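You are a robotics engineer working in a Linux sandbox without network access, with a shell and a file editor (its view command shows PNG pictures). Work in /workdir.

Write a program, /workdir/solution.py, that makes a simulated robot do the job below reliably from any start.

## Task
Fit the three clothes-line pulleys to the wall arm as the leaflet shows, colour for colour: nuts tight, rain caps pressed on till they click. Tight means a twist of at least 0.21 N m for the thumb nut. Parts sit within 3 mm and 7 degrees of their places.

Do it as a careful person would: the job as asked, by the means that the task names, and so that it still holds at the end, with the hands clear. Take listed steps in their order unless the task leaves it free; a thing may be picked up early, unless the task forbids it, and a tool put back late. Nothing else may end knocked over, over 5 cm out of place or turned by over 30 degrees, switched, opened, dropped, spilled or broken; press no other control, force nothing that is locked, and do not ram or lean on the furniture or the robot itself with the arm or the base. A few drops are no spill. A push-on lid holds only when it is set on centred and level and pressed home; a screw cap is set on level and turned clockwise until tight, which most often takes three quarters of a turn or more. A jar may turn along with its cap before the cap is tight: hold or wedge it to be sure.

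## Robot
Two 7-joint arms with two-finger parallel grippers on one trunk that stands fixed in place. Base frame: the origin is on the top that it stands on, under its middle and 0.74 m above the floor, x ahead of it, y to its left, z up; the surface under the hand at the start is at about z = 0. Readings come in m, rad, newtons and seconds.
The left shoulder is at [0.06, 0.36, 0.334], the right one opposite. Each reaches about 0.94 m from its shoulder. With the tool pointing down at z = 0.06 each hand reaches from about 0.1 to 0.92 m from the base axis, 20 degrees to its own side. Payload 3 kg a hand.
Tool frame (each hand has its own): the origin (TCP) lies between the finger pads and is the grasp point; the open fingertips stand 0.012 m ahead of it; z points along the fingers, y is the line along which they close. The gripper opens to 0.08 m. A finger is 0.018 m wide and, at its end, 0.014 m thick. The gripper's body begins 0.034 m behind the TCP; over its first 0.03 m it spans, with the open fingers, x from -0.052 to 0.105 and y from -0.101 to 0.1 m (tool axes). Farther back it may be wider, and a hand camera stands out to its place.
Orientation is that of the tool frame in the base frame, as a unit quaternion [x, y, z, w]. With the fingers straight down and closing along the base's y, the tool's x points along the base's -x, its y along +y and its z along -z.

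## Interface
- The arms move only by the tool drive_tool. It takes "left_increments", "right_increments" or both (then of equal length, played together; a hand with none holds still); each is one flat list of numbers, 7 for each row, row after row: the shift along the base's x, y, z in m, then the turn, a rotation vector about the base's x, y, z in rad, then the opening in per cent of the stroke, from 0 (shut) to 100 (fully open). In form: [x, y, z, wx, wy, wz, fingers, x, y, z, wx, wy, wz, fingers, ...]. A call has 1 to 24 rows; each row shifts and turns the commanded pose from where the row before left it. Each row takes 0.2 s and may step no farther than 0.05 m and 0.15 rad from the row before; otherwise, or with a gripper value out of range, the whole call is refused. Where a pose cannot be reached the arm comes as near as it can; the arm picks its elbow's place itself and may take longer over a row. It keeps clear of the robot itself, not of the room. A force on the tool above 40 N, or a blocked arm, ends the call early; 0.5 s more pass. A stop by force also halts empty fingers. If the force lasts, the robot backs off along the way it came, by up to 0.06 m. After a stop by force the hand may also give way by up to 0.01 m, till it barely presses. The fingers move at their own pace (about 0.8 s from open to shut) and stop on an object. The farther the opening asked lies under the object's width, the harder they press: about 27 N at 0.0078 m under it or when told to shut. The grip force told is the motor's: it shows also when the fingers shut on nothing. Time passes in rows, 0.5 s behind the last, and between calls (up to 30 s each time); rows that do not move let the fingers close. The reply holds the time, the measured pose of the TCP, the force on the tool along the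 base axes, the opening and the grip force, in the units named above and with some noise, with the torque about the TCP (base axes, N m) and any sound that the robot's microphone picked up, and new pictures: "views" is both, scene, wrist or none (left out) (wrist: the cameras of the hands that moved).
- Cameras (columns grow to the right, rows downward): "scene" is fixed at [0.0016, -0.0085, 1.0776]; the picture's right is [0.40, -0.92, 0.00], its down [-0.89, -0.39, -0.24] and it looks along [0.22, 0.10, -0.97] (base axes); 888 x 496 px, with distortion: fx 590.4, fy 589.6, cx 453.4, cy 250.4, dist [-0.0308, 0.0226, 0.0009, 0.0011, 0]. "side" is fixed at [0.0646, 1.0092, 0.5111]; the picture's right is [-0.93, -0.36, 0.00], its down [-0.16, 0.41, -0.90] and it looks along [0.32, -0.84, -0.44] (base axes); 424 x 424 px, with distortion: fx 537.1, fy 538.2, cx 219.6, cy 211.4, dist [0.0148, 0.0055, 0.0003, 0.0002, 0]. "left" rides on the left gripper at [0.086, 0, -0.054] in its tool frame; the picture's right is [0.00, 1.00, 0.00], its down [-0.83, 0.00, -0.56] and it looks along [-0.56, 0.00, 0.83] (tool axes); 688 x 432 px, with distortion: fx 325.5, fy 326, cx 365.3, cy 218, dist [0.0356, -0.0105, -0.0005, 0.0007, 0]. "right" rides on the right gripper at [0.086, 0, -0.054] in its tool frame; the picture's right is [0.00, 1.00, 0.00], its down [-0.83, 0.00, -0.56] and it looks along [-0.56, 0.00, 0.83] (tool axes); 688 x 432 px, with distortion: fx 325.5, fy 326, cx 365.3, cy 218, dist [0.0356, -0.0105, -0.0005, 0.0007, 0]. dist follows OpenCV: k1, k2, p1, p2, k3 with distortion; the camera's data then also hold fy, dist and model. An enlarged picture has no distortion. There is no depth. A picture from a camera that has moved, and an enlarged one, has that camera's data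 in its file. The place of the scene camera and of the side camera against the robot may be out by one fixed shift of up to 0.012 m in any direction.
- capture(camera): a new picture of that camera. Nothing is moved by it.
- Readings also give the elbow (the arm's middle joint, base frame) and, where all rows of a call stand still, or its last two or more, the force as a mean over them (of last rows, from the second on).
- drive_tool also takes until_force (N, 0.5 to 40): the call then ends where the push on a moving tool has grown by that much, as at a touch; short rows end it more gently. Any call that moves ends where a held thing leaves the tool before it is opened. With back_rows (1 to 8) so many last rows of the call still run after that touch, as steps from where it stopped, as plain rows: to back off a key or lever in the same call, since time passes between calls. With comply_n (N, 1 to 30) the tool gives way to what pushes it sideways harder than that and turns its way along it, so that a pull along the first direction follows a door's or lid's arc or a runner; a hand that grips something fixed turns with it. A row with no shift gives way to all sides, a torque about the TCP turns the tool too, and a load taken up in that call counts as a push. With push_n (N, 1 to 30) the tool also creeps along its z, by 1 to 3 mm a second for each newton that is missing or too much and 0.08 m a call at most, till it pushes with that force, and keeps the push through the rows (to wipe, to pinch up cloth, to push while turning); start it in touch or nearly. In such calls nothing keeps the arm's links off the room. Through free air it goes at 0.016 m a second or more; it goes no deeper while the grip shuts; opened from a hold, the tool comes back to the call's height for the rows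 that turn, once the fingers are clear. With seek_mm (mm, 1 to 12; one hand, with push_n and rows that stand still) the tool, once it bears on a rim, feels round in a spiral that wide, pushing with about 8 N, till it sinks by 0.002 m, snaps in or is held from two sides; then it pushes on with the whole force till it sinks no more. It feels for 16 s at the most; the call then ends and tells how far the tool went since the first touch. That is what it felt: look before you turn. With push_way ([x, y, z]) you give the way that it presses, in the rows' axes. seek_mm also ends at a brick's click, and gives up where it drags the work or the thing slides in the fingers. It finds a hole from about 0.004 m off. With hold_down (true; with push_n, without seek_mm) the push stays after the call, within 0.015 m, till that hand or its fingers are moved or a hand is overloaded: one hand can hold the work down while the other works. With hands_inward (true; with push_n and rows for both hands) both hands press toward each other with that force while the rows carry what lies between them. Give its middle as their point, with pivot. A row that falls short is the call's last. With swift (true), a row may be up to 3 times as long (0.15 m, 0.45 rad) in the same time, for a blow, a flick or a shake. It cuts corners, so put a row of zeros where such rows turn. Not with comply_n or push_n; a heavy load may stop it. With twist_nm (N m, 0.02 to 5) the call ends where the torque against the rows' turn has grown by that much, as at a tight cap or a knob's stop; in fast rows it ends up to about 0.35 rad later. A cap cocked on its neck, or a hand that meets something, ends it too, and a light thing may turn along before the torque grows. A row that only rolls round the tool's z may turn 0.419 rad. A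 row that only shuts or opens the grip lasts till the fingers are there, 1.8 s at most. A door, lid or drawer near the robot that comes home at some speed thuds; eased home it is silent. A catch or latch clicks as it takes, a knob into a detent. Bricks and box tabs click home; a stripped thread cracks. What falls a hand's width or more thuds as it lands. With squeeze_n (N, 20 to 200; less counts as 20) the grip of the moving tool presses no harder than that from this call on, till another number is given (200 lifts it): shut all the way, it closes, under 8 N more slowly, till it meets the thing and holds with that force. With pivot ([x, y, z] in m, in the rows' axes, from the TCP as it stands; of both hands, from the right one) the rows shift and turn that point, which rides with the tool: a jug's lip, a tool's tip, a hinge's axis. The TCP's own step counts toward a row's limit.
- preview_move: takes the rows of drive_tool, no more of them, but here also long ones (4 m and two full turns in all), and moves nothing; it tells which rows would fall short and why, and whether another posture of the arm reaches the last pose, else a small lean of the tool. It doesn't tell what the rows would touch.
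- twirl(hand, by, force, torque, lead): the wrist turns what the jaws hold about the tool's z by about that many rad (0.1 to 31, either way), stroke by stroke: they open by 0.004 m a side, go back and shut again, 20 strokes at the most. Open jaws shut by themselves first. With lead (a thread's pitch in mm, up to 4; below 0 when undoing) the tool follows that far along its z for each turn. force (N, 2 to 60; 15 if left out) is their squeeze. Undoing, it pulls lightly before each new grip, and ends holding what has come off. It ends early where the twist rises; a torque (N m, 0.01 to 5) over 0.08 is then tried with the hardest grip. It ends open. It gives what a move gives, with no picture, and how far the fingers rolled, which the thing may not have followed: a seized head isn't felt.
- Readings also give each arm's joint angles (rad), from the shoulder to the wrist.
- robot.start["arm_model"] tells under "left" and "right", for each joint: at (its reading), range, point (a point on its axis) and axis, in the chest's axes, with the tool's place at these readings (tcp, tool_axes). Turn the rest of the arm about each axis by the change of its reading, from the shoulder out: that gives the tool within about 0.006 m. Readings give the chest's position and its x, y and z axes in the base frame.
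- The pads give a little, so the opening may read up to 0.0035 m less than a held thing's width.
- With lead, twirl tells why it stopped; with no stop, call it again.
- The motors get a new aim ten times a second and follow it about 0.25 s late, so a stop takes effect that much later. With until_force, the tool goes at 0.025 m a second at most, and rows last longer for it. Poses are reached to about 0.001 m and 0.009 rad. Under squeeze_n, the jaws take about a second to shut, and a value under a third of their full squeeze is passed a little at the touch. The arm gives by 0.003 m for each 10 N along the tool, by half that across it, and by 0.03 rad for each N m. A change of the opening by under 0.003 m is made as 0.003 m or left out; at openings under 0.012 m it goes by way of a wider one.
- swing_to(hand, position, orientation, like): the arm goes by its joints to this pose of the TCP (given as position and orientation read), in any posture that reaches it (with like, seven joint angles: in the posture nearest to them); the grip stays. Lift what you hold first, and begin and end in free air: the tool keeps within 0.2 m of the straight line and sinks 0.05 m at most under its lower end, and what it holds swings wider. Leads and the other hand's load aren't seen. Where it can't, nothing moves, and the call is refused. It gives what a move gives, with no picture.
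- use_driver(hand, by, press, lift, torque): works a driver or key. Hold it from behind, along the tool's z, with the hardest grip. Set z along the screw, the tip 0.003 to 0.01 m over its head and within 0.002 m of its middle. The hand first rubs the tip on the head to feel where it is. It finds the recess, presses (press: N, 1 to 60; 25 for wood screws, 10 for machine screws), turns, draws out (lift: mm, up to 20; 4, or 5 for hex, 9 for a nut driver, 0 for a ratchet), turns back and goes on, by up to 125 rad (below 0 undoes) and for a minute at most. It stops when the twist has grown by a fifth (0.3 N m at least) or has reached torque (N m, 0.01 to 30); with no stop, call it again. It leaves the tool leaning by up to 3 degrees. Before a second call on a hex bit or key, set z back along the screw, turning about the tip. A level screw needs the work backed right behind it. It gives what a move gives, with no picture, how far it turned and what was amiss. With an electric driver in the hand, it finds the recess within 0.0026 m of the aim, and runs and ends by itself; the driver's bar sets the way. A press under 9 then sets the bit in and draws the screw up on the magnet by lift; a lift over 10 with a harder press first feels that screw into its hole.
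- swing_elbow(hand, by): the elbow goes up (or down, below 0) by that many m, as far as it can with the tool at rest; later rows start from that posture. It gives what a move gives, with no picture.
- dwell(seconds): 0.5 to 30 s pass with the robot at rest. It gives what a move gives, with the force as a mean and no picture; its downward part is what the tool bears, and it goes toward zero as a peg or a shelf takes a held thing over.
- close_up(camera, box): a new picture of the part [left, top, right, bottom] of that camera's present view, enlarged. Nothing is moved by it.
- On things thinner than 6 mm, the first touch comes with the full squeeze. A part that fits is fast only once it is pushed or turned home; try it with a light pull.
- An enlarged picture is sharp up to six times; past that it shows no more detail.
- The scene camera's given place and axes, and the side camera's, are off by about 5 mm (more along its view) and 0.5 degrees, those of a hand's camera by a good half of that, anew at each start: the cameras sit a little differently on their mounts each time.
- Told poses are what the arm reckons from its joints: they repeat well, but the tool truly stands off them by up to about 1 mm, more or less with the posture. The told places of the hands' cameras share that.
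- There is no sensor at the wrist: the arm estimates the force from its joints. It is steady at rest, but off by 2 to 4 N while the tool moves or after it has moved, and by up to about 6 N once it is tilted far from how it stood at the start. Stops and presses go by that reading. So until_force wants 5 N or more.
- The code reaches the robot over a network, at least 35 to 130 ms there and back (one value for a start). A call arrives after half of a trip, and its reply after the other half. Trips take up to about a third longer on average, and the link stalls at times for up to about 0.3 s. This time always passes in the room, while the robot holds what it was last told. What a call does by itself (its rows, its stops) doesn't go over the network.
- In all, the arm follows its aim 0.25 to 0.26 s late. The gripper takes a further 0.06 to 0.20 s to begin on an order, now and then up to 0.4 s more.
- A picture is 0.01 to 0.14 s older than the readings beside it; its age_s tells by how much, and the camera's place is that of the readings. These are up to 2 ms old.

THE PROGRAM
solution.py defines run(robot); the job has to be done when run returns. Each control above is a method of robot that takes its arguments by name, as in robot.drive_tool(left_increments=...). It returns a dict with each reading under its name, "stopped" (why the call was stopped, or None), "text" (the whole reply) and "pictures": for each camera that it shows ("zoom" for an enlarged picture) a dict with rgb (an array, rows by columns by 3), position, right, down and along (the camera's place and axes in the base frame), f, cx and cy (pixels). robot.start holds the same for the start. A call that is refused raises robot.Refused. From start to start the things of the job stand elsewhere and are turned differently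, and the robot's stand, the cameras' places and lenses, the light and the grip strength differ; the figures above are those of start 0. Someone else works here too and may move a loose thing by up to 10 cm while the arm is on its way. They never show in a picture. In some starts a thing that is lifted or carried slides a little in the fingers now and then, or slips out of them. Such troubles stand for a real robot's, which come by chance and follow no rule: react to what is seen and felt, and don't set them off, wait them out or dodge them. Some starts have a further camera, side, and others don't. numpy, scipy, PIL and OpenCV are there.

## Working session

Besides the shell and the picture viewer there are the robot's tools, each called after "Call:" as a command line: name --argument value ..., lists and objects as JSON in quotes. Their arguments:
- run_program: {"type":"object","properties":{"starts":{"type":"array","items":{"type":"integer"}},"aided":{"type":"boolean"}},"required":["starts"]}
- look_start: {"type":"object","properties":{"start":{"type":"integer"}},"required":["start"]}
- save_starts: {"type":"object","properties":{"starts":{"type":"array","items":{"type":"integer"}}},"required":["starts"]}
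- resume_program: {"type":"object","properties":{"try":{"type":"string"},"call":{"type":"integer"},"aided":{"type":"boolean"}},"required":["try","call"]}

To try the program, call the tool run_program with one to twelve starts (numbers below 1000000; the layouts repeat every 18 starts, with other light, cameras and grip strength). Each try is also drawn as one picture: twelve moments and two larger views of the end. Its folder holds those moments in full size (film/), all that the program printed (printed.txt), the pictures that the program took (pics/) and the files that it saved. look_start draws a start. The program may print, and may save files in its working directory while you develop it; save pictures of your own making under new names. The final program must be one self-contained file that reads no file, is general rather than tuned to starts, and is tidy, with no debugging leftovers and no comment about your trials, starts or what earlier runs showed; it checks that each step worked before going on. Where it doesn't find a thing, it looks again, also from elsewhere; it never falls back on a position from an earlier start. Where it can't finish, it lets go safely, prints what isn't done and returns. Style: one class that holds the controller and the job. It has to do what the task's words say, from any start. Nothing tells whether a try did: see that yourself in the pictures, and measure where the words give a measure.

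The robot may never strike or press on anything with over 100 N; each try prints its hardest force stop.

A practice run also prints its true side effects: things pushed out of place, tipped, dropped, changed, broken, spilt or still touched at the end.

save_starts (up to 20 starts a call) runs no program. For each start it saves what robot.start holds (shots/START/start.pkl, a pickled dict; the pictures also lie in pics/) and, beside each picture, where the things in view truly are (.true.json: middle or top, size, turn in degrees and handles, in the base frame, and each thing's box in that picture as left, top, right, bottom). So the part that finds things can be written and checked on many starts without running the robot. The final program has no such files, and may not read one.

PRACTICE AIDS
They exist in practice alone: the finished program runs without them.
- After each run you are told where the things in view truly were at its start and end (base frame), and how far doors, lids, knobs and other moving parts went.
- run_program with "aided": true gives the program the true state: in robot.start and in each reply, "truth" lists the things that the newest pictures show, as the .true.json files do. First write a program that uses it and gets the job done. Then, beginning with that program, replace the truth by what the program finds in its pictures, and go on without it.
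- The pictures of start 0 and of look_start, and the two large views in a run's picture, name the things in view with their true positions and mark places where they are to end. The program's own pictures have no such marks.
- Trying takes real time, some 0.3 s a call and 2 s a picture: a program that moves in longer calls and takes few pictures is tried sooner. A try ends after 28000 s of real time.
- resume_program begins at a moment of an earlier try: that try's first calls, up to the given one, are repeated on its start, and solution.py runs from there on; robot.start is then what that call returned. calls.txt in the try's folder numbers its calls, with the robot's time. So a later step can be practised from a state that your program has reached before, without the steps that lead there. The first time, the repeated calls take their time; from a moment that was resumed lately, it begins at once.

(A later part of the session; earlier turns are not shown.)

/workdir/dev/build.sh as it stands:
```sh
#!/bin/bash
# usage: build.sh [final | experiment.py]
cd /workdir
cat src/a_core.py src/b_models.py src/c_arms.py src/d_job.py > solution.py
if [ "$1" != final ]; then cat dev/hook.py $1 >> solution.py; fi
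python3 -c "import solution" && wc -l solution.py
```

Call:
resume_program --try "063_start60016" --call 156

```text
start 60016: the program ran to its end; ended at 617 s after 163 calls; force stops 0; side effects: none; picture: runs/064_start60016/film.png
truly, at the start (base frame, m): wall arm middle [0.342, 0.06, 0.034], turned -89.0 degrees; axle bush middle [0.231, 0.328, 0.016], turned -89.0 degrees; green pulley middle [0.413, 0.419, 0.013], turned -89.0 degrees; line guard middle [0.226, -0.219, 0.02], turned 2.0 degrees; axle bush middle [0.323, 0.33, 0.016], turned -89.0 degrees; red pulley middle [0.229, 0.415, 0.013], turned -89.0 degrees; line guard middle [0.325, -0.215, 0.02], turned 2.0 degrees; axle bush middle [0.415, 0.333, 0.016], turned -89.0 degrees; blue pulley middle [0.321, 0.417, 0.013], turned -89.0 degrees; line guard middle [0.424, -0.211, 0.02], turned 2.0 degrees; thumb nut middle [0.235, -0.278, 0.011], turned -88.0 degrees; rain cap middle [0.238, -0.332, 0.013], turned -88.0 degrees; thumb nut middle [0.327, -0.275, 0.011], turned -88.0 degrees; rain cap middle [0.33, -0.329, 0.013], turned -88.0 degrees; thumb nut middle [0.419, -0.271, 0.011], turned -88.0 degrees; rain cap middle [0.421, -0.325, 0.013], turned -88.0 degrees
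truly, at the end (base frame, m): wall arm middle [0.342, 0.059, 0.034], turned -88.0 degrees; axle bush middle [0.345, -0.066, 0.026], turned -146.0 degrees; green pulley middle [0.34, 0.134, 0.027], turned -162.0 degrees; line guard middle [0.226, -0.219, 0.02], turned 2.0 degrees; axle bush middle [0.343, 0.034, 0.026], turned 158.0 degrees; red pulley middle [0.343, 0.034, 0.027], turned -105.0 degrees; line guard middle [0.325, -0.215, 0.02], turned 2.0 degrees; axle bush middle [0.34, 0.134, 0.026], turned -148.0 degrees; blue pulley middle [0.345, -0.067, 0.027], turned -176.0 degrees; line guard middle [0.424, -0.211, 0.02], turned 2.0 degrees; thumb nut middle [0.235, -0.278, 0.011], turned -88.0 degrees; rain cap middle [0.238, -0.332, 0.013], turned -88.0 degrees; thumb nut middle [0.276, -0.087, 0.007], turned 61.0 degrees; rain cap middle [0.33, -0.329, 0.013], turned -88.0 degrees; thumb nut middle [0.25, 0.155, 0.007], turned -90.0 degrees; rain cap middle [0.428, 0.014, 0.009], turned -4.0 degrees
Trying again: the right arm fell short
pulley fitted
thumb nut 0 gap 0.0288
   lifted gap 0.0288
rain cap 0 gap 0.0144
   lifted gap 0.0144
thumb nut 8 gap 0.0281
   lifted gap 0.0281
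thumb nut 8 stopped in row 13 (right hand): the held thing left the tool; the commanded pose is now the measured one
rain cap 2 gap 0.0145
   lifted gap 0.0145
```

```bash
cd /workdir; dev/build.sh final; grep -n -v "locate" runs/064_start60016/log.txt | cut -c1-230 | sed -n '/fit_parts/,$p' | head -110
```

```text
1511 solution.py
55:> fit_parts (6) [872/14]
56:> choose (pulley, (1)) [872/14]
57:   #34 preview right hand would fall short: row 13, 14, 15, 16, 17, 18 (row 13: the arm would meet the other arm; short by 0.039 m and 0.105 rad; no clear posture reaches the last pose from here; it does with the to
58:   #35 preview right hand would fall short: row 13 (row 13: the arm would meet the other arm; short by 0.087 m and 0.035 rad; no clear posture reaches the last pose from here; it does with the tool turned by [0.175,
59:   #36 preview every row is in reach
60:< choose plan(right pulley red stud None polar [ 77. 713.  29. 148. -15.])
61:> pick (plan(right pulley red stud None polar [ 77. 713.  29. 148. -15.])) [879/16]
62:   #37 t344 r n24 d[  -3.5  420.5 -132.1] w2.77 g88  -> [366.6 154.2 169.5] F [0.3, -0.3, 0.1] Tz 0.0 gap 70.1 0.1  
63:   #38 t348 r n13 d[-144.3  180.2 -100.6] w1.15 g88  -> [228.5 328.3 116.4] F [0.2, 0.2, -0.6] Tz 0.02 gap 70.1 0.1  
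64:> withdraw () [889/16]
65:> let_go (right) [889/16]
66:   #39 t349 r n2 d[0. 0. 0.] w0.00 g88  -> [229.  328.2 116.7] F [1.0, -0.2, -0.6] Tz 0.08 gap 70.1 0.2  
67:> untwist (right) [890/16]
68:> fit_parts (6) [890/16]
69:> scan (left, 0.2222, 0.3338) [890/16]
70:   #40 t354 r n24 d[ 337.1 -533.   137.3] w-2.48 g88  -> [ 565.5 -204.5  254. ] F [0.8, -0.6, -1.3] Tz -0.06 gap 70.1 0.0  
71:   #41 t358 r n18 d[-163.3 -342.3   76.3] w-1.91 g88  -> [ 403.2 -546.8  330.8] F [-0.5, 1.0, -0.8] Tz 0.0 gap 70.1 0.0  
72:   #42 t361 l n10 d[-139.  -213.2  -27.9] w-0.50 g100  -> [263.5 334.2 301.7] F [-2.2, -3.2, 1.3] Tz -0.02 gap 80.0 0.0  
73:   #43 close_up [210, 58, 516, 250] P21 
74:   #44 close_up [209, 183, 515, 375] P22 
75:  loose [('guard', '', 226, -217, 0, ''), ('guard', '', 325, -212, 0, ''), ('guard', '', 425, -208, 0, ''), ('nut', '', 328, -272, 0, ''), ('nut', '', 236, -276, 0, ''), ('nut', '', 420, -268, 0, ''), ('cap', '', 330, -326, 0, 
76:> choose (pulley, (1)) [909/19]
77:   #45 t368 l n10 d[139.  213.2  27.9] w0.50 g100  -> [402.5 548.1 329.4] F [-2.1, -3.4, 1.0] Tz 0.0 gap 80.0 0.0  
78:   #46 preview right hand would fall short: row 14, 15, 16, 17 (row 14: the arm would meet the other arm; short by 0.033 m and 0.07 rad; no clear posture reaches the last pose from here; it does with the tool turned
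79:   #47 preview right hand would fall short: row 21 (row 21: the arm would meet the robot's body; short by 0.011 m and 0.0 rad; no clear posture reaches the last pose from here; it does with the tool turned by [0.175
80:   #48 preview right hand would fall short: row 21, 22 (row 21: the arm would meet the other arm; short by 0.01 m and 0.0 rad; another posture of the arm reaches the last pose)
81:   #49 preview every row is in reach
82:< choose plan(right pulley red stud None polar [ 77. 714.  30. -32.  20.])
83:> pick (plan(right pulley red stud None polar [ 77. 714.  30. -32.  20.])) [920/22]
84:   #50 t374 r n24 d[ 138.4  518.9 -129. ] w0.77 g88  -> [540.5 -27.7 201.2] F [-0.5, -1.0, 1.0] Tz -0.03 gap 70.1 0.2  
85:   #51 t379 r n19 d[-317.9  362.8 -131.1] w0.51 g88  -> [223.3 334.6  69.9] F [0.4, -0.1, -0.1] Tz 0.11 gap 70.1 0.2  
86:   #52 close_up [185, 160, 553, 391] P23 
88:   #53 t380 r n2 d[ -0.3  -2.1 -15. ] w0.00 g88  -> [222.8 332.8  55. ] F [-0.1, -0.1, 1.0] Tz 0.09 gap 70.1 0.1  
89:   #54 t382 r n8 d[  0.   0. -25.] w0.00 g88 {'until_force': 8} -> [222.5 332.7  30.3] F [-0.1, -0.8, 0.1] Tz 0.01 gap 70.1 0.1  
90:   #55 t384 r n2 d[0. 0. 0.] w0.00 g0 {'squeeze_n': 30} -> [222.5 332.8  30.3] F [0.0, -0.7, 0.2] Tz -0.02 gap 55.2 27.0  
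91:> set_down (right) [940/22]
92:   #56 preview every row is in reach
93:   #57 t390 r n21 d[ 207.5 -317.7   21. ] w-0.26 g0  -> [430.2  14.7  51.3] F [-0.5, 0.8, 0.8] Tz 0.05 gap 55.2 27.2  
94:   #58 t393 r n17 d[  0.   0. -31.] w0.00 g0 {'until_force': 6} -> [430.5  15.1  26.5] F [-0.2, 0.3, 0.4] Tz 0.09 gap 55.2 26.8 stopped in row 16 (right hand): the force on the tool changed by as much as was asked; the commande
95:> let_go (right) [961/23]
96:   #59 t394 r n2 d[0. 0. 0.] w0.00 g82  -> [430.4  15.1  26.4] F [-0.2, 0.7, -0.3] Tz 0.08 gap 65.3 0.1  
97:   #60 t396 r n6 d[ 0.   0.  88.5] w0.00 g82  -> [430.2  14.8 115.4] F [-0.5, -0.4, -1.7] Tz -0.04 gap 65.3 0.1  
98:> scan (left, 0.4300, 0.0149) [965/23]
99:   #61 t402 r n22 d[ -28.2 -562.1  215. ] w-1.02 g82  -> [ 401.9 -547.3  329.9] F [-0.5, -0.2, -0.7] Tz 0.01 gap 65.3 0.0  
100:   #62 t406 l n20 d[  68.8 -532.1  -27.9] w-0.50 g100  -> [470.9  14.7 301.4] F [-3.3, -2.0, -0.7] Tz 0.0 gap 80.0 0.1  
101:   #63 close_up [211, 59, 517, 251] P24 
102:   #64 close_up [211, 184, 516, 376] P25 
103:  loose [('guard', '', 226, -217, 0, ''), ('guard', '', 325, -212, 0, ''), ('guard', '', 425, -208, 0, ''), ('nut', '', 328, -272, 0, ''), ('nut', '', 236, -276, 0, ''), ('nut', '', 420, -268, 0, ''), ('cap', '', 330, -326, 0,
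104:> choose (pulley, (1)) [981/25]
105:   #65 preview every row is in reach
106:< choose plan(left pulley red stud 1 polar [-43. 504.  14.  -2.  -0.])
107:> pick (plan(left pulley red stud 1 polar [-43. 504.  14.  -2.  -0.])) [987/27]
108:   #66 t414 l n13 d[ -42.5    1.  -248.6] w-0.79 g88  -> [428.9  15.9  53.2] F [-2.5, -2.0, 0.7] Tz 0.17 gap 70.1 0.1  
109:   #67 close_up [180, 129, 548, 360] P26 
111:   #68 t415 l n2 d[  0.8  -1.7 -15. ] w0.00 g88  -> [429.8  14.2  37.7] F [-1.1, -1.5, 1.6] Tz 0.15 gap 70.1 0.1  
112:   #69 t417 l n8 d[  0.   0. -25.] w0.00 g88 {'until_force': 8} -> [429.8  14.5  13.1] F [0.1, -2.7, 0.6] Tz 0.14 gap 70.1 0.0  
113:   #70 t419 l n2 d[0. 0. 0.] w0.00 g0 {'squeeze_n': 30} -> [429.8  14.6  13.1] F [0.2, -2.7, 0.7] Tz 0.14 gap 57.4 26.9  
114:> put (left, 1) [1000/27]
115:> line_up (left, 1) [1000/27]
116:   #71 t422 l n10 d[-87.3  20.7  86.3] w0.03 g0  -> [341.8  35.4  99.4] F [-1.8, -3.3, 1.6] Tz 0.15 gap 57.4 26.9  
117:   #72 close_up [103, 102, 627, 432] P27 
118:> measure_held (., left, pulley, [  0.    0.   13.5 127.3 127.3   0. ]) [1006/27]
120:< measure_held [  0.   -0.3  13.3 127.1 127.1  -0.8]
121:   #73 capture  P28 
123:< line_up [ 343.1   34.6   12.5  -67.  -167.1    0.8]
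124:> thread_on (left, pulley, [ 343.1   34.6   12.5  -67.  -167.1    0.8]) [1007/28]
125:   #74 t424 l n2 d[  1.   -0.3 -16. ] w-0.00 g0  -> [342.7  34.9  83.1] F [-0.4, -3.1, -0.8] Tz 0.24 gap 57.4 27.5  
126:   #75 t426 l n10 d[ 0.  0. -8.] w0.00 g0 {'until_force': 7} -> [343.6  35.   76.1] F [-1.8, -3.3, -1.0] Tz 0.12 gap 57.4 27.0  
127:   #76 t430 l n17 d[  0.    0.  -38.8] w0.00 g0 {'until_force': 9} -> [343.9  34.5  44.5] F [0.7, -2.3, 0.2] Tz 0.04 gap 57.4 27.2 stopped in row 15 (left hand): the force on the tool changed by as much as was asked; the comma
128:< thread_on True
129:> let_go (left) [1025/28]
130:   #77 t431 l n2 d[0. 0. 0.] w0.00 g84  -> [343.8  34.5  44.5] F [0.6, -2.2, 0.5] Tz 0.04 gap 67.5 0.1  
131:   #78 t433 l n5 d[ 0.   0.  70.5] w0.00 g84  -> [342.7  35.3 115.2] F [-1.2, -3.4, 0.1] Tz 0.03 gap 67.5 0.1  
132:> make_fast (pulley, 1) [1030/28]
133:> see_on_stud (left, pulley, 1) [1030/28]
134:   #79 t434 l n2 d[0. 0. 0.] w0.00 g100  -> [342.7  35.2 115.1] F [-1.1, -3.5, 0.1] Tz 0.04 gap 79.5 0.0  
135:   #80 close_up [139, 85, 598, 373] P29 
136:   #81 capture  P30 
139:< see_on_stud [-0.   0.7 31.9  0.1 -0.1  0. ]
140:> press (pulley, 1, 0.0319) [1034/28]
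141:   #82 t436 l n2 d[-1.2 -0.1  0. ] w-0.02 g30  -> [342.3  35.  115. ] F [-1.8, -3.8, 0.4] Tz 0.08 gap 53.9 0.0  
142:   #83 t439 l n14 d[  0.    0.  -51.1] w0.00 g30 {'until_force': 15} -> [342.   35.2  64.4] F [-0.7, -3.2, 1.3] Tz 0.11 gap 23.6 0.1  
143:   #84 t440 l n3 d[0. 0. 0.] w0.00 g30 {'push_n': 10} -> [342.3  35.   61.8] F [-2.9, -1.0, 9.2] Tz 0.16 gap 23.6 0.2  
144:   #85 t446 l n24 d[-0.3 -0.1  0. ] w0.00 g30 {'push_n': 10} -> [342.4  34.2  60.7] F [-1.9, -2.3, 8.5] Tz 0.06 gap 23.6 0.2  
145:   #86 t447 l n3 d[0. 0. 0.] w0.00 g30 {'push_n': 14} -> [342.5  34.1  60.2] F [-4.1, -1.3, 14.0] Tz 0.1 gap 23.6 0.3  
146:   #87 t452 l n24 d[-0.5 -0.2  0. ] w0.00 g30 {'push_n': 14} -> [342.4  33.8  51.9] F [-1.7, -3.1, 13.3] Tz 0.1 gap 23.6 0.0  
147:   #88 t453 l n3 d[0. 0. 0.] w0.00 g30 {'push_n': 18} -> [342.2  33.9  48.9] F [-3.4, -2.2, 14.1] Tz 0.09 gap 23.6 0.1  
148:   #89 t459 l n24 d[-0.4 -0.3  0. ] w0.00 g30 {'push_n': 18} -> [342.4  33.8  48.2] F [-2.2, 1.0, 19.0] Tz 0.08 gap 23.6 0.8  
149:   #90 t460 l n3 d[ 0.  0. 20.] w0.00 g30  -> [341.   34.1  61.4] F [-0.7, -2.2, -1.7] Tz 0.01 gap 23.6 0.0  
150:   #91 t464 l n24 d[  1.7   0.3 -31.4] w0.00 g30 {'until_force': 30} -> [342.   33.7  48.7] F [-2.2, -3.0, 3.0] Tz 0.16 gap 23.6 0.8 stopped in row 19 (left hand): the force on the tool changed by as much as was asked; the com
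151:   #92 t466 l n5 d[ 0.   0.  66.3] w0.00 g30  -> [341.1  34.9 114.7] F [-1.7, -3.6, 1.4] Tz 0.0 gap 23.6 0.1  
152:< press True
153:> see_on_stud (left, pulley, 1) [1187/29]
154:   #93 t468 l n2 d[0. 0. 0.] w0.00 g100  -> [341.2  34.8 114.6] F [-0.3, -3.9, 1.3] Tz -0.03 gap 80.0 0.1  
155:   #94 close_up [143, 87, 602, 375] P31 
156:   #95 capture  P32 
159:< see_on_stud [ 0.6  0.8 18.2  0.1  0.3  0. ]
160:< make_fast True
161:> choose (thumb nut, (0)) [1191/29]
162:   #96 t473 l n19 d[ 60.3 513.3 215. ] w1.29 g100  -> [401.6 548.  329.6] F [0.2, -4.3, 1.3] Tz -0.1 gap 80.0 0.1  
163:   #97 preview every row is in reach
164:< choose plan(right thumb nut None stud None polar [ 14. 371.  28.  18.  -0.])
165:> pick (plan(right thumb nut None stud None polar [ 14. 371.  28.  18.  -0.])) [1198/29]
166:   #98 t476 r n14 d[  17.6  278.6 -262.5] w1.06 g51  -> [ 420.2 -268.4   67.5] F [0.2, -0.7, -0.9] Tz 0.06 gap 41.3 0.1  
167:   #99 close_up [247, 161, 495, 316] P33 
169:   #100 t478 r n2 d[ -0.9  -2.2 -15. ] w0.01 g51  -> [ 418.3 -270.4   52.3] F [0.6, -1.0, -0.1] Tz 0.04 gap 41.3 0.0  
170:   #101 t480 r n8 d[  0.   0. -25.] w0.00 g51 {'until_force': 8} -> [ 419.3 -270.3   27.1] F [0.4, 0.4, -0.8] Tz 0.1 gap 41.3 0.1  
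171:   #102 t482 r n2 d[0. 0. 0.] w0.00 g0 {'squeeze_n': 30} -> [ 419.3 -270.3   27.1] F [0.4, 0.5, -0.7] Tz 0.13 gap 28.8 24.6  
172:   #103 t484 r n6 d[ 0.   0.  87.5] w0.00 g0  -> [ 418.6 -271.1  115. ] F [0.7, -0.1, -0.4] Tz -0.1 gap 28.8 24.1  
173:   #104 capture  P34 
```

```bash
cd /workdir; dev/build.sh final; awk 'length>120{print FILENAME": "FNR": "length}' solution.py; grep -n -i -E "open\(|pickle|truth|debug|_log|trial|start [0-9]" solution.py; python3 -m pyflakes solution.py 2>/dev/null; diff dev/solution_063.py solution.py; cp solution.py dev/solution_065.py; rm -rf dev/src_065; cp -r src dev/src_065; grep -c "^class " solution.py; grep "^class " solution.py
```

```text
1511 solution.py
404c404
< BEAM_TOP, STUD_TOP, TRAY_FLOOR = 14 * MM, 68.3 * MM, 4 * MM
---
> BEAM_TOP, STUD_TOP, TRAY_FLOOR, TRAY_DEPTH = 14 * MM, 68.3 * MM, 4 * MM, 10 * MM
553a554
> DETOUR = 12  # the cost of setting a part down and taking it anew
573c574,575
<     An upset part is taken so that it can be stood upright. The costly ways only get a part to a better place."""
---
>     An upset part is taken so that it can be stood upright. A detour only gets a hemmed-in part to a better place:
>     it takes a guard across its breadth, and the other parts above the tray's rim."""
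580,581c582,585
<         across = [(12 + abs(lean), grip(pad + 3 * MM * UP, 0, lean), GUARD_BREADTH) for lean in LEANS if kind is GUARD]
<         return [(1.2 * abs(lean), grip(pad, -np.pi / 2, lean), kind.width) for lean in LEANS] + across
---
>         ways = [(1.2 * abs(lean), grip(pad, -np.pi / 2, lean), kind.width) for lean in LEANS]
>         if kind is GUARD:
>             return ways + [(DETOUR + abs(lean), grip(pad + 3 * MM * UP, 0, lean), GUARD_BREADTH) for lean in LEANS]
>         return ways + [(DETOUR + 10 * abs(lean), grip(np.zeros(3), 0, lean, TRAY_DEPTH), kind.width) for lean in LEANS]
1044a1049
>                 goal = None if rest.upset or cost >= DETOUR else stud
1052d1056
<                 goal = None if rest.upset or width != kind.width else stud
4
class Kind(Bag):
class Mishap(Exception):
class Stuck(Exception):
class PulleyFitter:
```

Call:
run_program --starts '[70009,70010,70011,70012,70013,70014,70015,70016,70017,70018,70019,70020]'

```text
start 70009: the program ran to its end; ended at 1005 s after 513 calls; force stops 0; side effects: none; picture: runs/065_start70009/film.png
truly, at the start (base frame, m): wall arm middle [0.285, 0.17, 0.034], turned -90.0 degrees; axle bush middle [0.197, 0.426, 0.016], turned -89.0 degrees; green pulley middle [0.379, 0.515, 0.013], turned -89.0 degrees; line guard middle [0.186, -0.096, 0.02], turned -1.0 degrees; axle bush middle [0.289, 0.427, 0.016], turned -89.0 degrees; red pulley middle [0.195, 0.513, 0.013], turned -89.0 degrees; line guard middle [0.285, -0.098, 0.02], turned -1.0 degrees; axle bush middle [0.381, 0.428, 0.016], turned -89.0 degrees; blue pulley middle [0.287, 0.514, 0.013], turned -89.0 degrees; line guard middle [0.384, -0.1, 0.02], turned -1.0 degrees; thumb nut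 middle [0.192, -0.156, 0.011], turned -91.0 degrees; rain cap middle [0.191, -0.21, 0.013], turned -91.0 degrees; thumb nut middle [0.284, -0.158, 0.011], turned -91.0 degrees; rain cap middle [0.283, -0.212, 0.013], turned -91.0 degrees; thumb nut middle [0.376, -0.16, 0.011], turned -91.0 degrees; rain cap middle [0.375, -0.214, 0.013], turned -91.0 degrees
truly, at the end (base frame, m): wall arm middle [0.285, 0.169, 0.034], turned -90.0 degrees; axle bush middle [0.285, 0.044, 0.026], turned 165.0 degrees; green pulley middle [0.285, 0.245, 0.027], turned -178.0 degrees; line guard middle [0.284, 0.045, 0.025], turned -91.0 degrees; axle bush middle [0.285, 0.144, 0.026], turned 170.0 degrees; red pulley middle [0.285, 0.144, 0.027], turned 165.0 degrees; line guard middle [0.285, 0.144, 0.025], turned -91.0 degrees; axle bush middle [0.285, 0.245, 0.026], turned -130.0 degrees; blue pulley middle [0.285, 0.043, 0.027], turned 165.0 degrees; line guard middle [0.285, 0.245, 0.025], turned -91.0 degrees; thumb nut middle [0.284, 0.044, 0.048], turned -82.0 degrees; rain cap middle [0.284, 0.044, 0.068], turned -104.0 degrees; thumb nut middle [0.285, 0.144, 0.048], turned -81.0 degrees; rain cap middle [0.285, 0.144, 0.068], turned -105.0 degrees; thumb nut middle [0.285, 0.244, 0.048], turned -52.0 degrees; rain cap middle [0.285, 0.244, 0.068], turned -87.0 degrees
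All three pulleys are fitted.

start 70010: the program ran to its end; ended at 1187 s after 561 calls; force stops 0; side effects: none; picture: runs/065_start70010/film.png
truly, at the start (base frame, m): wall arm middle [0.34, 0.106, 0.034], turned -89.0 degrees; axle bush middle [0.238, 0.382, 0.016], turned -93.0 degrees; green pulley middle [0.427, 0.459, 0.013], turned -93.0 degrees; line guard middle [0.244, -0.149, 0.02], turned 2.0 degrees; axle bush middle [0.33, 0.377, 0.016], turned -93.0 degrees; red pulley middle [0.243, 0.469, 0.013], turned -93.0 degrees; line guard middle [0.343, -0.146, 0.02], turned 2.0 degrees; axle bush middle [0.422, 0.372, 0.016], turned -93.0 degrees; blue pulley middle [0.335, 0.464, 0.013], turned -93.0 degrees; line guard middle [0.442, -0.142, 0.02], turned 2.0 degrees; thumb nut middle [0.253, -0.209, 0.011], turned -88.0 degrees; rain cap middle [0.255, -0.263, 0.013], turned -88.0 degrees; thumb nut middle [0.345, -0.206, 0.011], turned -88.0 degrees; rain cap middle [0.347, -0.26, 0.013], turned -88.0 degrees; thumb nut middle [0.437, -0.202, 0.011], turned -88.0 degrees; rain cap middle [0.439, -0.256, 0.013], turned -88.0 degrees
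truly, at the end (base frame, m): wall arm middle [0.34, 0.105, 0.034], turned -90.0 degrees; green pulley middle [0.339, 0.179, 0.027], turned -153.0 degrees; line guard middle [0.34, -0.02, 0.025], turned 91.0 degrees; axle bush middle [0.339, 0.08, 0.026], turned 165.0 degrees; red pulley middle [0.34, 0.08, 0.027], turned 177.0 degrees; line guard middle [0.339, 0.081, 0.025], turned -90.0 degrees; axle bush middle [0.339, 0.18, 0.026], turned -152.0 degrees; blue pulley middle [0.341, -0.021, 0.027], turned 177.0 degrees; line guard middle [0.339, 0.181, 0.025], turned -90.0 degrees; thumb nut middle [0.341, -0.02, 0.048], turned -50.0 degrees; rain cap middle [0.341, -0.02, 0.068], turned -101.0 degrees; thumb nut middle [0.34, 0.08, 0.048], turned -46.0 degrees; rain cap middle [0.34, 0.08, 0.068], turned -103.0 degrees; thumb nut middle [0.339, 0.18, 0.048], turned -47.0 degrees; rain cap middle [0.339, 0.18, 0.068], turned -88.0 degrees; yellow parts tray middle [0.333, 0.429, 0.007], turned -93.0 degrees
Trying again: the line guard is not where it was
Trying again: stopped in row 5 (right hand): the held thing left the tool; the commanded pose is now the measured one
All three pulleys are fitted.

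start 70011: the program ran to its end; ended at 1084 s after 552 calls; force stops 0; side effects: none; picture: runs/065_start70011/film.png
truly, at the start (base frame, m): wall arm middle [0.335, 0.17, 0.034], turned -90.0 degrees; axle bush middle [0.245, 0.413, 0.016], turned -85.0 degrees; green pulley middle [0.421, 0.515, 0.013], turned -85.0 degrees; line guard middle [0.231, -0.114, 0.02], turned 5.0 degrees; axle bush middle [0.337, 0.421, 0.016], turned -85.0 degrees; red pulley middle [0.238, 0.5, 0.013], turned -85.0 degrees; line guard middle [0.33, -0.105, 0.02], turned 5.0 degrees; axle bush middle [0.429, 0.429, 0.016], turned -85.0 degrees; blue pulley middle [0.33, 0.508, 0.013], turned -85.0 degrees; line guard middle [0.429, -0.097, 0.02], turned 5.0 degrees; thumb nut middle [0.243, -0.173, 0.011], turned -85.0 degrees; rain cap middle [0.248, -0.227, 0.013], turned -85.0 degrees; thumb nut middle [0.335, -0.165, 0.011], turned -85.0 degrees; rain cap middle [0.34, -0.219, 0.013], turned -85.0 degrees; thumb nut middle [0.427, -0.157, 0.011], turned -85.0 degrees; rain cap middle [0.431, -0.211, 0.013], turned -85.0 degrees
truly, at the end (base frame, m): wall arm middle [0.335, 0.169, 0.034], turned -90.0 degrees; axle bush middle [0.335, 0.044, 0.026], turned 176.0 degrees; green pulley middle [0.336, 0.244, 0.027], turned -161.0 degrees; line guard middle [0.335, 0.043, 0.025], turned 90.0 degrees; axle bush middle [0.335, 0.144, 0.026], turned 166.0 degrees; red pulley middle [0.335, 0.143, 0.027], turned -175.0 degrees; line guard middle [0.335, 0.144, 0.025], turned 90.0 degrees; axle bush middle [0.336, 0.244, 0.026], turned -147.0 degrees; blue pulley middle [0.335, 0.043, 0.027], turned 169.0 degrees; line guard middle [0.335,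 0.244, 0.025], turned -91.0 degrees; thumb nut middle [0.335, 0.044, 0.048], turned -79.0 degrees; rain cap middle [0.335, 0.044, 0.068], turned -100.0 degrees; thumb nut middle [0.335, 0.144, 0.048], turned -48.0 degrees; rain cap middle [0.335, 0.144, 0.068], turned -99.0 degrees; thumb nut middle [0.336, 0.244, 0.048], turned -47.0 degrees; rain cap middle [0.336, 0.244, 0.068], turned -99.0 degrees
All three pulleys are fitted.

start 70012: the program ran to its end; ended at 1204 s after 605 calls; force stops 0; side effects: none; picture: runs/065_start70012/film.png
truly, at the start (base frame, m): wall arm middle [0.291, 0.081, 0.034], turned -90.0 degrees; axle bush middle [0.2, 0.33, 0.016], turned -90.0 degrees; green pulley middle [0.385, 0.417, 0.013], turned -90.0 degrees; line guard middle [0.198, -0.186, 0.02], turned -8.0 degrees; axle bush middle [0.292, 0.33, 0.016], turned -90.0 degrees; red pulley middle [0.201, 0.417, 0.013], turned -90.0 degrees; line guard middle [0.297, -0.2, 0.02], turned -8.0 degrees; axle bush middle [0.384, 0.33, 0.016], turned -90.0 degrees; blue pulley middle [0.293, 0.417, 0.013], turned -90.0 degrees; line guard middle [0.395, -0.213, 0.02], turned -8.0 degrees; thumb nut middle [0.198, -0.247, 0.011], turned -98.0 degrees; rain cap middle [0.19, -0.3, 0.013], turned -98.0 degrees; thumb nut middle [0.289, -0.259, 0.011], turned -98.0 degrees; rain cap middle [0.281, -0.313, 0.013], turned -98.0 degrees; thumb nut middle [0.38, -0.272, 0.011], turned -98.0 degrees; rain cap middle [0.373, -0.325, 0.013], turned -98.0 degrees
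truly, at the end (base frame, m): wall arm middle [0.291, 0.079, 0.034], turned -90.0 degrees; axle bush middle [0.291, -0.047, 0.026], turned -131.0 degrees; green pulley middle [0.293, 0.154, 0.027], turned -165.0 degrees; line guard middle [0.291, -0.047, 0.025], turned 90.0 degrees; red pulley middle [0.291, 0.054, 0.027], turned -106.0 degrees; line guard middle [0.291, 0.053, 0.025], turned -90.0 degrees; axle bush middle [0.292, 0.153, 0.026], turned -156.0 degrees; blue pulley middle [0.291, -0.047, 0.027], turned 143.0 degrees; line guard middle [0.291, 0.153, 0.025], turned -91.0 degrees; thumb nut middle [0.291, -0.046, 0.048], turned -110.0 degrees; rain cap middle [0.291, -0.046, 0.068], turned -85.0 degrees; thumb nut middle [0.291, 0.054, 0.048], turned -47.0 degrees; rain cap middle [0.291, 0.054, 0.068], turned -98.0 degrees; thumb nut middle [0.292, 0.154, 0.048], turned -47.0 degrees; rain cap middle [0.292, 0.154, 0.068], turned -99.0 degrees; yellow parts tray middle [0.293, 0.382, 0.007], turned -90.0 degrees
Trying again: the pulley is not where it was
Trying again: the line guard sits too crooked in the fingers
All three pulleys are fitted.

start 70013: the program ran to its end; ended at 1193 s after 600 calls; force stops 0; side effects: none; picture: runs/065_start70013/film.png
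truly, at the start (base frame, m): wall arm middle [0.285, 0.17, 0.034], turned -90.0 degrees; axle bush middle [0.211, 0.417, 0.016], turned -90.0 degrees; green pulley middle [0.395, 0.503, 0.013], turned -90.0 degrees; line guard middle [0.158, -0.115, 0.02], turned 0.0 degrees; axle bush middle [0.303, 0.417, 0.016], turned -90.0 degrees; red pulley middle [0.211, 0.504, 0.013], turned -90.0 degrees; line guard middle [0.258, -0.116, 0.02], turned 0.0 degrees; axle bush middle [0.395, 0.416, 0.016], turned -90.0 degrees; blue pulley middle [0.303, 0.504, 0.013], turned -90.0 degrees; line guard middle [0.357, -0.117, 0.02], turned 0.0 degrees; thumb nut middle [0.165, -0.175, 0.011], turned -90.0 degrees; rain cap middle [0.165, -0.229, 0.013], turned -90.0 degrees; thumb nut middle [0.257, -0.176, 0.011], turned -90.0 degrees; rain cap middle [0.257, -0.23, 0.013], turned -90.0 degrees; thumb nut middle [0.349, -0.177, 0.011], turned -90.0 degrees; rain cap middle [0.349, -0.231, 0.013], turned -90.0 degrees
truly, at the end (base frame, m): wall arm middle [0.285, 0.169, 0.034], turned -90.0 degrees; axle bush middle [0.285, 0.044, 0.026], turned -178.0 degrees; green pulley middle [0.285, 0.244, 0.027], turned -165.0 degrees; line guard middle [0.285, 0.143, 0.025], turned -91.0 degrees; axle bush middle [0.285, 0.144, 0.026], turned -169.0 degrees; red pulley middle [0.285, 0.144, 0.027], turned 178.0 degrees; line guard middle [0.286, 0.243, 0.025], turned -90.0 degrees; axle bush middle [0.285, 0.244, 0.026], turned -135.0 degrees; blue pulley middle [0.285, 0.044, 0.027], turned 177.0 degrees; line guard middle [0.285, 0.043, 0.025], turned -90.0 degrees; thumb nut middle [0.284, 0.044, 0.048], turned -80.0 degrees; rain cap middle [0.284, 0.044, 0.068], turned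 -92.0 degrees; thumb nut middle [0.285, 0.144, 0.048], turned -170.0 degrees; rain cap middle [0.285, 0.144, 0.068], turned -78.0 degrees; thumb nut middle [0.285, 0.244, 0.048], turned -110.0 degrees; rain cap middle [0.285, 0.244, 0.068], turned -77.0 degrees
Trying again: the line guard is not where it was
Trying again: the right arm fell short
Trying again: the right arm fell short
All three pulleys are fitted.

start 70014: the program ran to its end; ended at 1048 s after 563 calls; force stops 0; side effects: none; picture: runs/065_start70014/film.png
truly, at the start (base frame, m): wall arm middle [0.343, 0.187, 0.034], turned -91.0 degrees; axle bush middle [0.253, 0.428, 0.016], turned -90.0 degrees; green pulley middle [0.437, 0.515, 0.013], turned -90.0 degrees; line guard middle [0.221, -0.079, 0.02], turned 2.0 degrees; axle bush middle [0.345, 0.428, 0.016], turned -90.0 degrees; red pulley middle [0.253, 0.515, 0.013], turned -90.0 degrees; line guard middle [0.321, -0.075, 0.02], turned 2.0 degrees; axle bush middle [0.437, 0.428, 0.016], turned -90.0 degrees; blue pulley middle [0.345, 0.515, 0.013], turned -90.0 degrees; line guard middle [0.42, -0.072, 0.02], turned 2.0 degrees; thumb nut middle [0.231, -0.138, 0.011], turned -88.0 degrees; rain cap middle [0.233, -0.192, 0.013], turned -88.0 degrees; thumb nut middle [0.323, -0.135, 0.011], turned -88.0 degrees; rain cap middle [0.325, -0.189, 0.013], turned -88.0 degrees; thumb nut middle [0.415, -0.132, 0.011], turned -88.0 degrees; rain cap middle [0.417, -0.186, 0.013], turned -88.0 degrees
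truly, at the end (base frame, m): wall arm middle [0.341, 0.185, 0.034], turned -92.0 degrees; axle bush middle [0.336, 0.06, 0.026], turned 169.0 degrees; green pulley middle [0.344, 0.261, 0.027], turned -167.0 degrees; line guard middle [0.336, 0.06, 0.025], turned -93.0 degrees; axle bush middle [0.34, 0.16, 0.026], turned 174.0 degrees; red pulley middle [0.34, 0.16, 0.027], turned -171.0 degrees; line guard middle [0.34, 0.161, 0.025], turned -93.0 degrees; axle bush middle [0.344, 0.26, 0.026], turned -155.0 degrees; blue pulley middle [0.337, 0.06, 0.027], turned 178.0 degrees; line guard middle [0.344, 0.26, 0.025], turned -93.0 degrees; thumb nut middle [0.336, 0.06, 0.048], turned -78.0 degrees; rain cap middle [0.336, 0.06, 0.068], turned -74.0 degrees; thumb nut middle [0.34, 0.16, 0.048], turned -50.0 degrees; rain cap middle [0.34, 0.16, 0.068], turned -105.0 degrees; thumb nut middle [0.344, 0.26, 0.048], turned -51.0 degrees; rain cap middle [0.344, 0.26, 0.068], turned -104.0 degrees
Trying again: the axle bush is not where it was
All three pulleys are fitted.

start 70015: the program ran to its end; ended at 1004 s after 527 calls; force stops 0; side effects: none; picture: runs/065_start70015/film.png
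truly, at the start (base frame, m): wall arm middle [0.289, 0.106, 0.034], turned -91.0 degrees; axle bush middle [0.193, 0.352, 0.016], turned -83.0 degrees; green pulley middle [0.365, 0.461, 0.013], turned -83.0 degrees; line guard middle [0.192, -0.136, 0.02], turned -3.0 degrees; axle bush middle [0.284, 0.363, 0.016], turned -83.0 degrees; red pulley middle [0.182, 0.438, 0.013], turned -83.0 degrees; line guard middle [0.291, -0.141, 0.02], turned -3.0 degrees; axle bush middle [0.376, 0.375, 0.016], turned -83.0 degrees; blue pulley middle [0.274, 0.45, 0.013], turned -83.0 degrees; line guard middle [0.39, -0.146, 0.02], turned -3.0 degrees; thumb nut middle [0.196, -0.196, 0.011], turned -93.0 degrees; rain cap middle [0.194, -0.25, 0.013], turned -93.0 degrees; thumb nut middle [0.288, -0.201, 0.011], turned -93.0 degrees; rain cap middle [0.285, -0.255, 0.013], turned -93.0 degrees; thumb nut middle [0.38, -0.206, 0.011], turned -93.0 degrees; rain cap middle [0.377, -0.259, 0.013], turned -93.0 degrees
truly, at the end (base frame, m): wall arm middle [0.29, 0.104, 0.034], turned -91.0 degrees; axle bush middle [0.287, -0.021, 0.026], turned -91.0 degrees; green pulley middle [0.292, 0.179, 0.027], turned -173.0 degrees; line guard middle [0.286, -0.021, 0.025], turned -91.0 degrees; axle bush middle [0.289, 0.079, 0.026], turned 160.0 degrees; red pulley middle [0.289, 0.079, 0.027], turned -113.0 degrees; line guard middle [0.289, 0.079, 0.025], turned -92.0 degrees; axle bush middle [0.291, 0.179, 0.026], turned -143.0 degrees; blue pulley middle [0.287, -0.022, 0.027], turned 171.0 degrees; line guard middle [0.291, 0.179, 0.025], turned -92.0 degrees; thumb nut middle [0.287, -0.021, 0.048], turned -78.0 degrees; rain cap middle [0.287, -0.021, 0.068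], turned -95.0 degrees; thumb nut middle [0.289, 0.079, 0.048], turned -50.0 degrees; rain cap middle [0.289, 0.079, 0.068], turned -77.0 degrees; thumb nut middle [0.291, 0.179, 0.048], turned -48.0 degrees; rain cap middle [0.291, 0.179, 0.068], turned -79.0 degrees
All three pulleys are fitted.

start 70016: the program ran to its end; ended at 990 s after 516 calls; force stops 1, the hardest at 40 N; side effects: none; picture: runs/065_start70016/film.png
truly, at the start (base frame, m): wall arm middle [0.285, 0.12, 0.034], turned -90.0 degrees; axle bush middle [0.191, 0.376, 0.016], turned -88.0 degrees; green pulley middle [0.372, 0.468, 0.013], turned -88.0 degrees; line guard middle [0.169, -0.152, 0.02], turned 7.0 degrees; axle bush middle [0.283, 0.378, 0.016], turned -88.0 degrees; red pulley middle [0.188, 0.463, 0.013], turned -88.0 degrees; line guard middle [0.268, -0.14, 0.02], turned 7.0 degrees; axle bush middle [0.375, 0.381, 0.016], turned -88.0 degrees; blue pulley middle [0.28, 0.465, 0.013], turned -88.0 degrees; line guard middle [0.366, -0.128, 0.02], turned 7.0 degrees; thumb nut middle [0.184, -0.211, 0.011], turned -83.0 degrees; rain cap middle [0.19, -0.265, 0.013], turned -83.0 degrees; thumb nut middle [0.275, -0.2, 0.011], turned -83.0 degrees; rain cap middle [0.281, -0.253, 0.013], turned -83.0 degrees; thumb nut middle [0.366, -0.189, 0.011], turned -83.0 degrees; rain cap middle [0.373, -0.242, 0.013], turned -83.0 degrees
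truly, at the end (base frame, m): wall arm middle [0.284, 0.118, 0.034], turned -90.0 degrees; axle bush middle [0.284, -0.007, 0.026], turned -93.0 degrees; green pulley middle [0.286, 0.194, 0.027], turned -178.0 degrees; line guard middle [0.284, -0.006, 0.025], turned -91.0 degrees; axle bush middle [0.284, 0.094, 0.026], turned 166.0 degrees; red pulley middle [0.284, 0.093, 0.027], turned -104.0 degrees; line guard middle [0.284, 0.093, 0.025], turned -90.0 degrees; axle bush middle [0.285, 0.194, 0.026], turned -142.0 degrees; blue pulley middle [0.284, -0.007, 0.027], turned 167.0 degrees; line guard middle [0.285, 0.193, 0.025], turned -90.0 degrees; thumb nut middle [0.284, -0.007, 0.048], turned -48.0 degrees; rain cap middle [0.284, -0.007, 0.068], turned -99.0 degrees; thumb nut middle [0.284, 0.093, 0.048], turned -49.0 degrees; rain cap middle [0.284, 0.093, 0.068], turned -69.0 degrees; thumb nut middle [0.285, 0.193, 0.048], turned -49.0 degrees; rain cap middle [0.285, 0.193, 0.068], turned -83.0 degrees
All three pulleys are fitted.

start 70017: the program ran to its end; ended at 999 s after 532 calls; force stops 0; side effects: none; picture: runs/065_start70017/film.png
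truly, at the start (base frame, m): wall arm middle [0.335, 0.17, 0.034], turned -90.0 degrees; axle bush middle [0.232, 0.431, 0.016], turned -94.0 degrees; green pulley middle [0.422, 0.504, 0.013], turned -94.0 degrees; line guard middle [0.245, -0.107, 0.02], turned 0.0 degrees; axle bush middle [0.324, 0.424, 0.016], turned -94.0 degrees; red pulley middle [0.238, 0.518, 0.013], turned -94.0 degrees; line guard middle [0.345, -0.106, 0.02], turned 0.0 degrees; axle bush middle [0.415, 0.417, 0.016], turned -94.0 degrees; blue pulley middle [0.33, 0.511, 0.013], turned -94.0 degrees; line guard middle [0.444, -0.106, 0.02], turned 0.0 degrees; thumb nut middle [0.253, -0.167, 0.011], turned -90.0 degrees; rain cap middle [0.253, -0.221, 0.013], turned -90.0 degrees; thumb nut middle [0.345, -0.166, 0.011], turned -90.0 degrees; rain cap middle [0.345, -0.22, 0.013], turned -90.0 degrees; thumb nut middle [0.437, -0.166, 0.011], turned -90.0 degrees; rain cap middle [0.437, -0.22, 0.013], turned -90.0 degrees
truly, at the end (base frame, m): wall arm middle [0.334, 0.168, 0.034], turned -90.0 degrees; axle bush middle [0.334, 0.043, 0.026], turned 175.0 degrees; green pulley middle [0.334, 0.244, 0.027], turned -95.0 degrees; line guard middle [0.334, 0.044, 0.025], turned -90.0 degrees; axle bush middle [0.333, 0.144, 0.026], turned 156.0 degrees; red pulley middle [0.334, 0.144, 0.027], turned -170.0 degrees; line guard middle [0.334, 0.143, 0.025], turned -90.0 degrees; axle bush middle [0.334, 0.244, 0.026], turned -129.0 degrees; blue pulley middle [0.334, 0.043, 0.027], turned 160.0 degrees; line guard middle [0.334, 0.243, 0.025], turned -90.0 degrees; thumb nut middle [0.333, 0.043, 0.048], turned -50.0 degrees; rain cap middle [0.333, 0.043, 0.068], turned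 -75.0 degrees; thumb nut middle [0.334, 0.143, 0.048], turned -49.0 degrees; rain cap middle [0.334, 0.143, 0.068], turned -104.0 degrees; thumb nut middle [0.334, 0.243, 0.048], turned -50.0 degrees; rain cap middle [0.334, 0.243, 0.068], turned -105.0 degrees
All three pulleys are fitted.

start 70018: the program ran to its end; ended at 1040 s after 536 calls; force stops 0; side effects: none; picture: runs/065_start70018/film.png
truly, at the start (base frame, m): wall arm middle [0.335, 0.17, 0.034], turned -90.0 degrees; axle bush middle [0.254, 0.42, 0.016], turned -88.0 degrees; green pulley middle [0.435, 0.512, 0.013], turned -88.0 degrees; line guard middle [0.233, -0.082, 0.02], turned 3.0 degrees; axle bush middle [0.346, 0.423, 0.016], turned -88.0 degrees; red pulley middle [0.251, 0.507, 0.013], turned -88.0 degrees; line guard middle [0.333, -0.077, 0.02], turned 3.0 degrees; axle bush middle [0.437, 0.425, 0.016], turned -88.0 degrees; blue pulley middle [0.343, 0.51, 0.013], turned -88.0 degrees; line guard middle [0.432, -0.073, 0.02], turned 3.0 degrees; thumb nut middle [0.243, -0.141, 0.011], turned -87.0 degrees; rain cap middle [0.246, -0.195, 0.013], turned -87.0 degrees; thumb nut middle [0.335, -0.137, 0.011], turned -87.0 degrees; rain cap middle [0.338, -0.191, 0.013], turned -87.0 degrees; thumb nut middle [0.427, -0.133, 0.011], turned -87.0 degrees; rain cap middle [0.43, -0.187, 0.013], turned -87.0 degrees
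truly, at the end (base frame, m): wall arm middle [0.335, 0.169, 0.034], turned -90.0 degrees; axle bush middle [0.333, 0.044, 0.026], turned 150.0 degrees; green pulley middle [0.335, 0.243, 0.027], turned -142.0 degrees; line guard middle [0.334, 0.043, 0.025], turned -91.0 degrees; axle bush middle [0.334, 0.143, 0.026], turned 158.0 degrees; red pulley middle [0.334, 0.143, 0.027], turned -164.0 degrees; line guard middle [0.334, 0.143, 0.025], turned -91.0 degrees; axle bush middle [0.335, 0.243, 0.026], turned -123.0 degrees; blue pulley middle [0.334, 0.043, 0.027], turned 180.0 degrees; line guard middle [0.335, 0.243, 0.025], turned -90.0 degrees; thumb nut middle [0.334, 0.044, 0.048], turned -82.0 degrees; rain cap middle [0.334, 0.044, 0.068], turned -69.0 degrees; thumb nut middle [0.334, 0.144, 0.048], turned -52.0 degrees; rain cap middle [0.334, 0.144, 0.068], turned -103.0 degrees; thumb nut middle [0.335, 0.244, 0.048], turned -52.0 degrees; rain cap middle [0.335, 0.244, 0.068], turned -102.0 degrees
Trying again: the pulley is not where it was
All three pulleys are fitted.

start 70019: the program ran to its end; ended at 1297 s after 629 calls; force stops 0; side effects: none; picture: runs/065_start70019/film.png
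truly, at the start (base frame, m): wall arm middle [0.347, 0.163, 0.034], turned -99.0 degrees; axle bush middle [0.181, 0.423, 0.016], turned -88.0 degrees; green pulley middle [0.361, 0.518, 0.013], turned -88.0 degrees; line guard middle [0.194, -0.107, 0.02], turned 0.0 degrees; axle bush middle [0.273, 0.427, 0.016], turned -88.0 degrees; red pulley middle [0.177, 0.51, 0.013], turned -88.0 degrees; line guard middle [0.293, -0.107, 0.02], turned 0.0 degrees; axle bush middle [0.365, 0.431, 0.016], turned -88.0 degrees; blue pulley middle [0.269, 0.514, 0.013], turned -88.0 degrees; line guard middle [0.392, -0.107, 0.02], turned 0.0 degrees; thumb nut middle [0.201, -0.167, 0.011], turned -90.0 degrees; rain cap middle [0.202, -0.221, 0.013], turned -90.0 degrees; thumb nut middle [0.293, -0.167, 0.011], turned -90.0 degrees; rain cap middle [0.294, -0.221, 0.013], turned -90.0 degrees; thumb nut middle [0.385, -0.167, 0.011], turned -90.0 degrees; rain cap middle [0.386, -0.221, 0.013], turned -90.0 degrees
truly, at the end (base frame, m): wall arm middle [0.347, 0.161, 0.034], turned -100.0 degrees; axle bush middle [0.326, 0.038, 0.026], turned -163.0 degrees; green pulley middle [0.36, 0.235, 0.027], turned -142.0 degrees; line guard middle [0.342, 0.136, 0.025], turned 80.0 degrees; axle bush middle [0.343, 0.136, 0.026], turned -143.0 degrees; red pulley middle [0.342, 0.136, 0.027], turned -144.0 degrees; line guard middle [0.326, 0.037, 0.025], turned -100.0 degrees; axle bush middle [0.359, 0.235, 0.026], turned 150.0 degrees; blue pulley middle [0.326, 0.037, 0.027], turned 172.0 degrees; line guard middle [0.359, 0.234, 0.025], turned -100.0 degrees; thumb nut middle [0.326, 0.037, 0.048], turned -94.0 degrees; rain cap middle [0.326, 0.037, 0.068],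 turned -114.0 degrees; thumb nut middle [0.343, 0.136, 0.048], turned -62.0 degrees; rain cap middle [0.343, 0.136, 0.068], turned -115.0 degrees; thumb nut middle [0.359, 0.235, 0.048], turned -62.0 degrees; rain cap middle [0.359, 0.235, 0.068], turned -84.0 degrees
Trying again: stopped in row 4 (left hand): the held thing left the tool; the commanded pose is now the measured one
Trying again: stopped in row 5 (left hand): the held thing left the tool; the commanded pose is now the measured one
Trying again: the line guard is not where it was
Trying again: stopped in row 7 (right hand): the held thing left the tool; the commanded pose is now the measured one
Trying again: the right arm fell short
Trying again: the line guard is not where it was
All three pulleys are fitted.

start 70020: the program ran to its end; ended at 1221 s after 599 calls; force stops 0; side effects: none; picture: runs/065_start70020/film.png
truly, at the start (base frame, m): wall arm middle [0.345, 0.185, 0.034], turned -87.0 degrees; axle bush middle [0.253, 0.428, 0.016], turned -90.0 degrees; green pulley middle [0.437, 0.515, 0.013], turned -90.0 degrees; line guard middle [0.219, -0.098, 0.02], turned -4.0 degrees; axle bush middle [0.345, 0.428, 0.016], turned -90.0 degrees; red pulley middle [0.253, 0.515, 0.013], turned -90.0 degrees; line guard middle [0.318, -0.105, 0.02], turned -4.0 degrees; axle bush middle [0.437, 0.428, 0.016], turned -90.0 degrees; blue pulley middle [0.345, 0.515, 0.013], turned -90.0 degrees; line guard middle [0.417, -0.113, 0.02], turned -4.0 degrees; thumb nut middle [0.222, -0.159, 0.011], turned -94.0 degrees; rain cap middle [0.218, -0.212, 0.013], turned -94.0 degrees; thumb nut middle [0.314, -0.165, 0.011], turned -94.0 degrees; rain cap middle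 [0.31, -0.219, 0.013], turned -94.0 degrees; thumb nut middle [0.405, -0.172, 0.011], turned -94.0 degrees; rain cap middle [0.401, -0.226, 0.013], turned -94.0 degrees
truly, at the end (base frame, m): wall arm middle [0.345, 0.185, 0.034], turned -87.0 degrees; axle bush middle [0.351, 0.061, 0.026], turned 179.0 degrees; green pulley middle [0.342, 0.261, 0.027], turned -147.0 degrees; line guard middle [0.346, 0.16, 0.025], turned -87.0 degrees; axle bush middle [0.346, 0.161, 0.026], turned 166.0 degrees; red pulley middle [0.346, 0.161, 0.027], turned -163.0 degrees; line guard middle [0.341, 0.26, 0.025], turned -88.0 degrees; axle bush middle [0.342, 0.261, 0.026], turned -133.0 degrees; blue pulley middle [0.351, 0.06, 0.027], turned -174.0 degrees; line guard middle [0.351, 0.061, 0.025], turned -88.0 degrees; thumb nut middle [0.351, 0.06, 0.048], turned -75.0 degrees; rain cap middle [0.351, 0.06, 0.068], turned -105.0 degrees; thumb nut middle [0.346, 0.16, 0.048], turned -29.0 degrees; rain cap middle [0.346, 0.16, 0.068], turned -105.0 degrees; thumb nut middle [0.341, 0.26, 0.048], turned -45.0 degrees; rain cap middle [0.341, 0.26, 0.068], turned -92.0 degrees
Trying again: stopped in row 7 (right hand): the held thing left the tool; the commanded pose is now the measured one
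All three pulleys are fitted.
```

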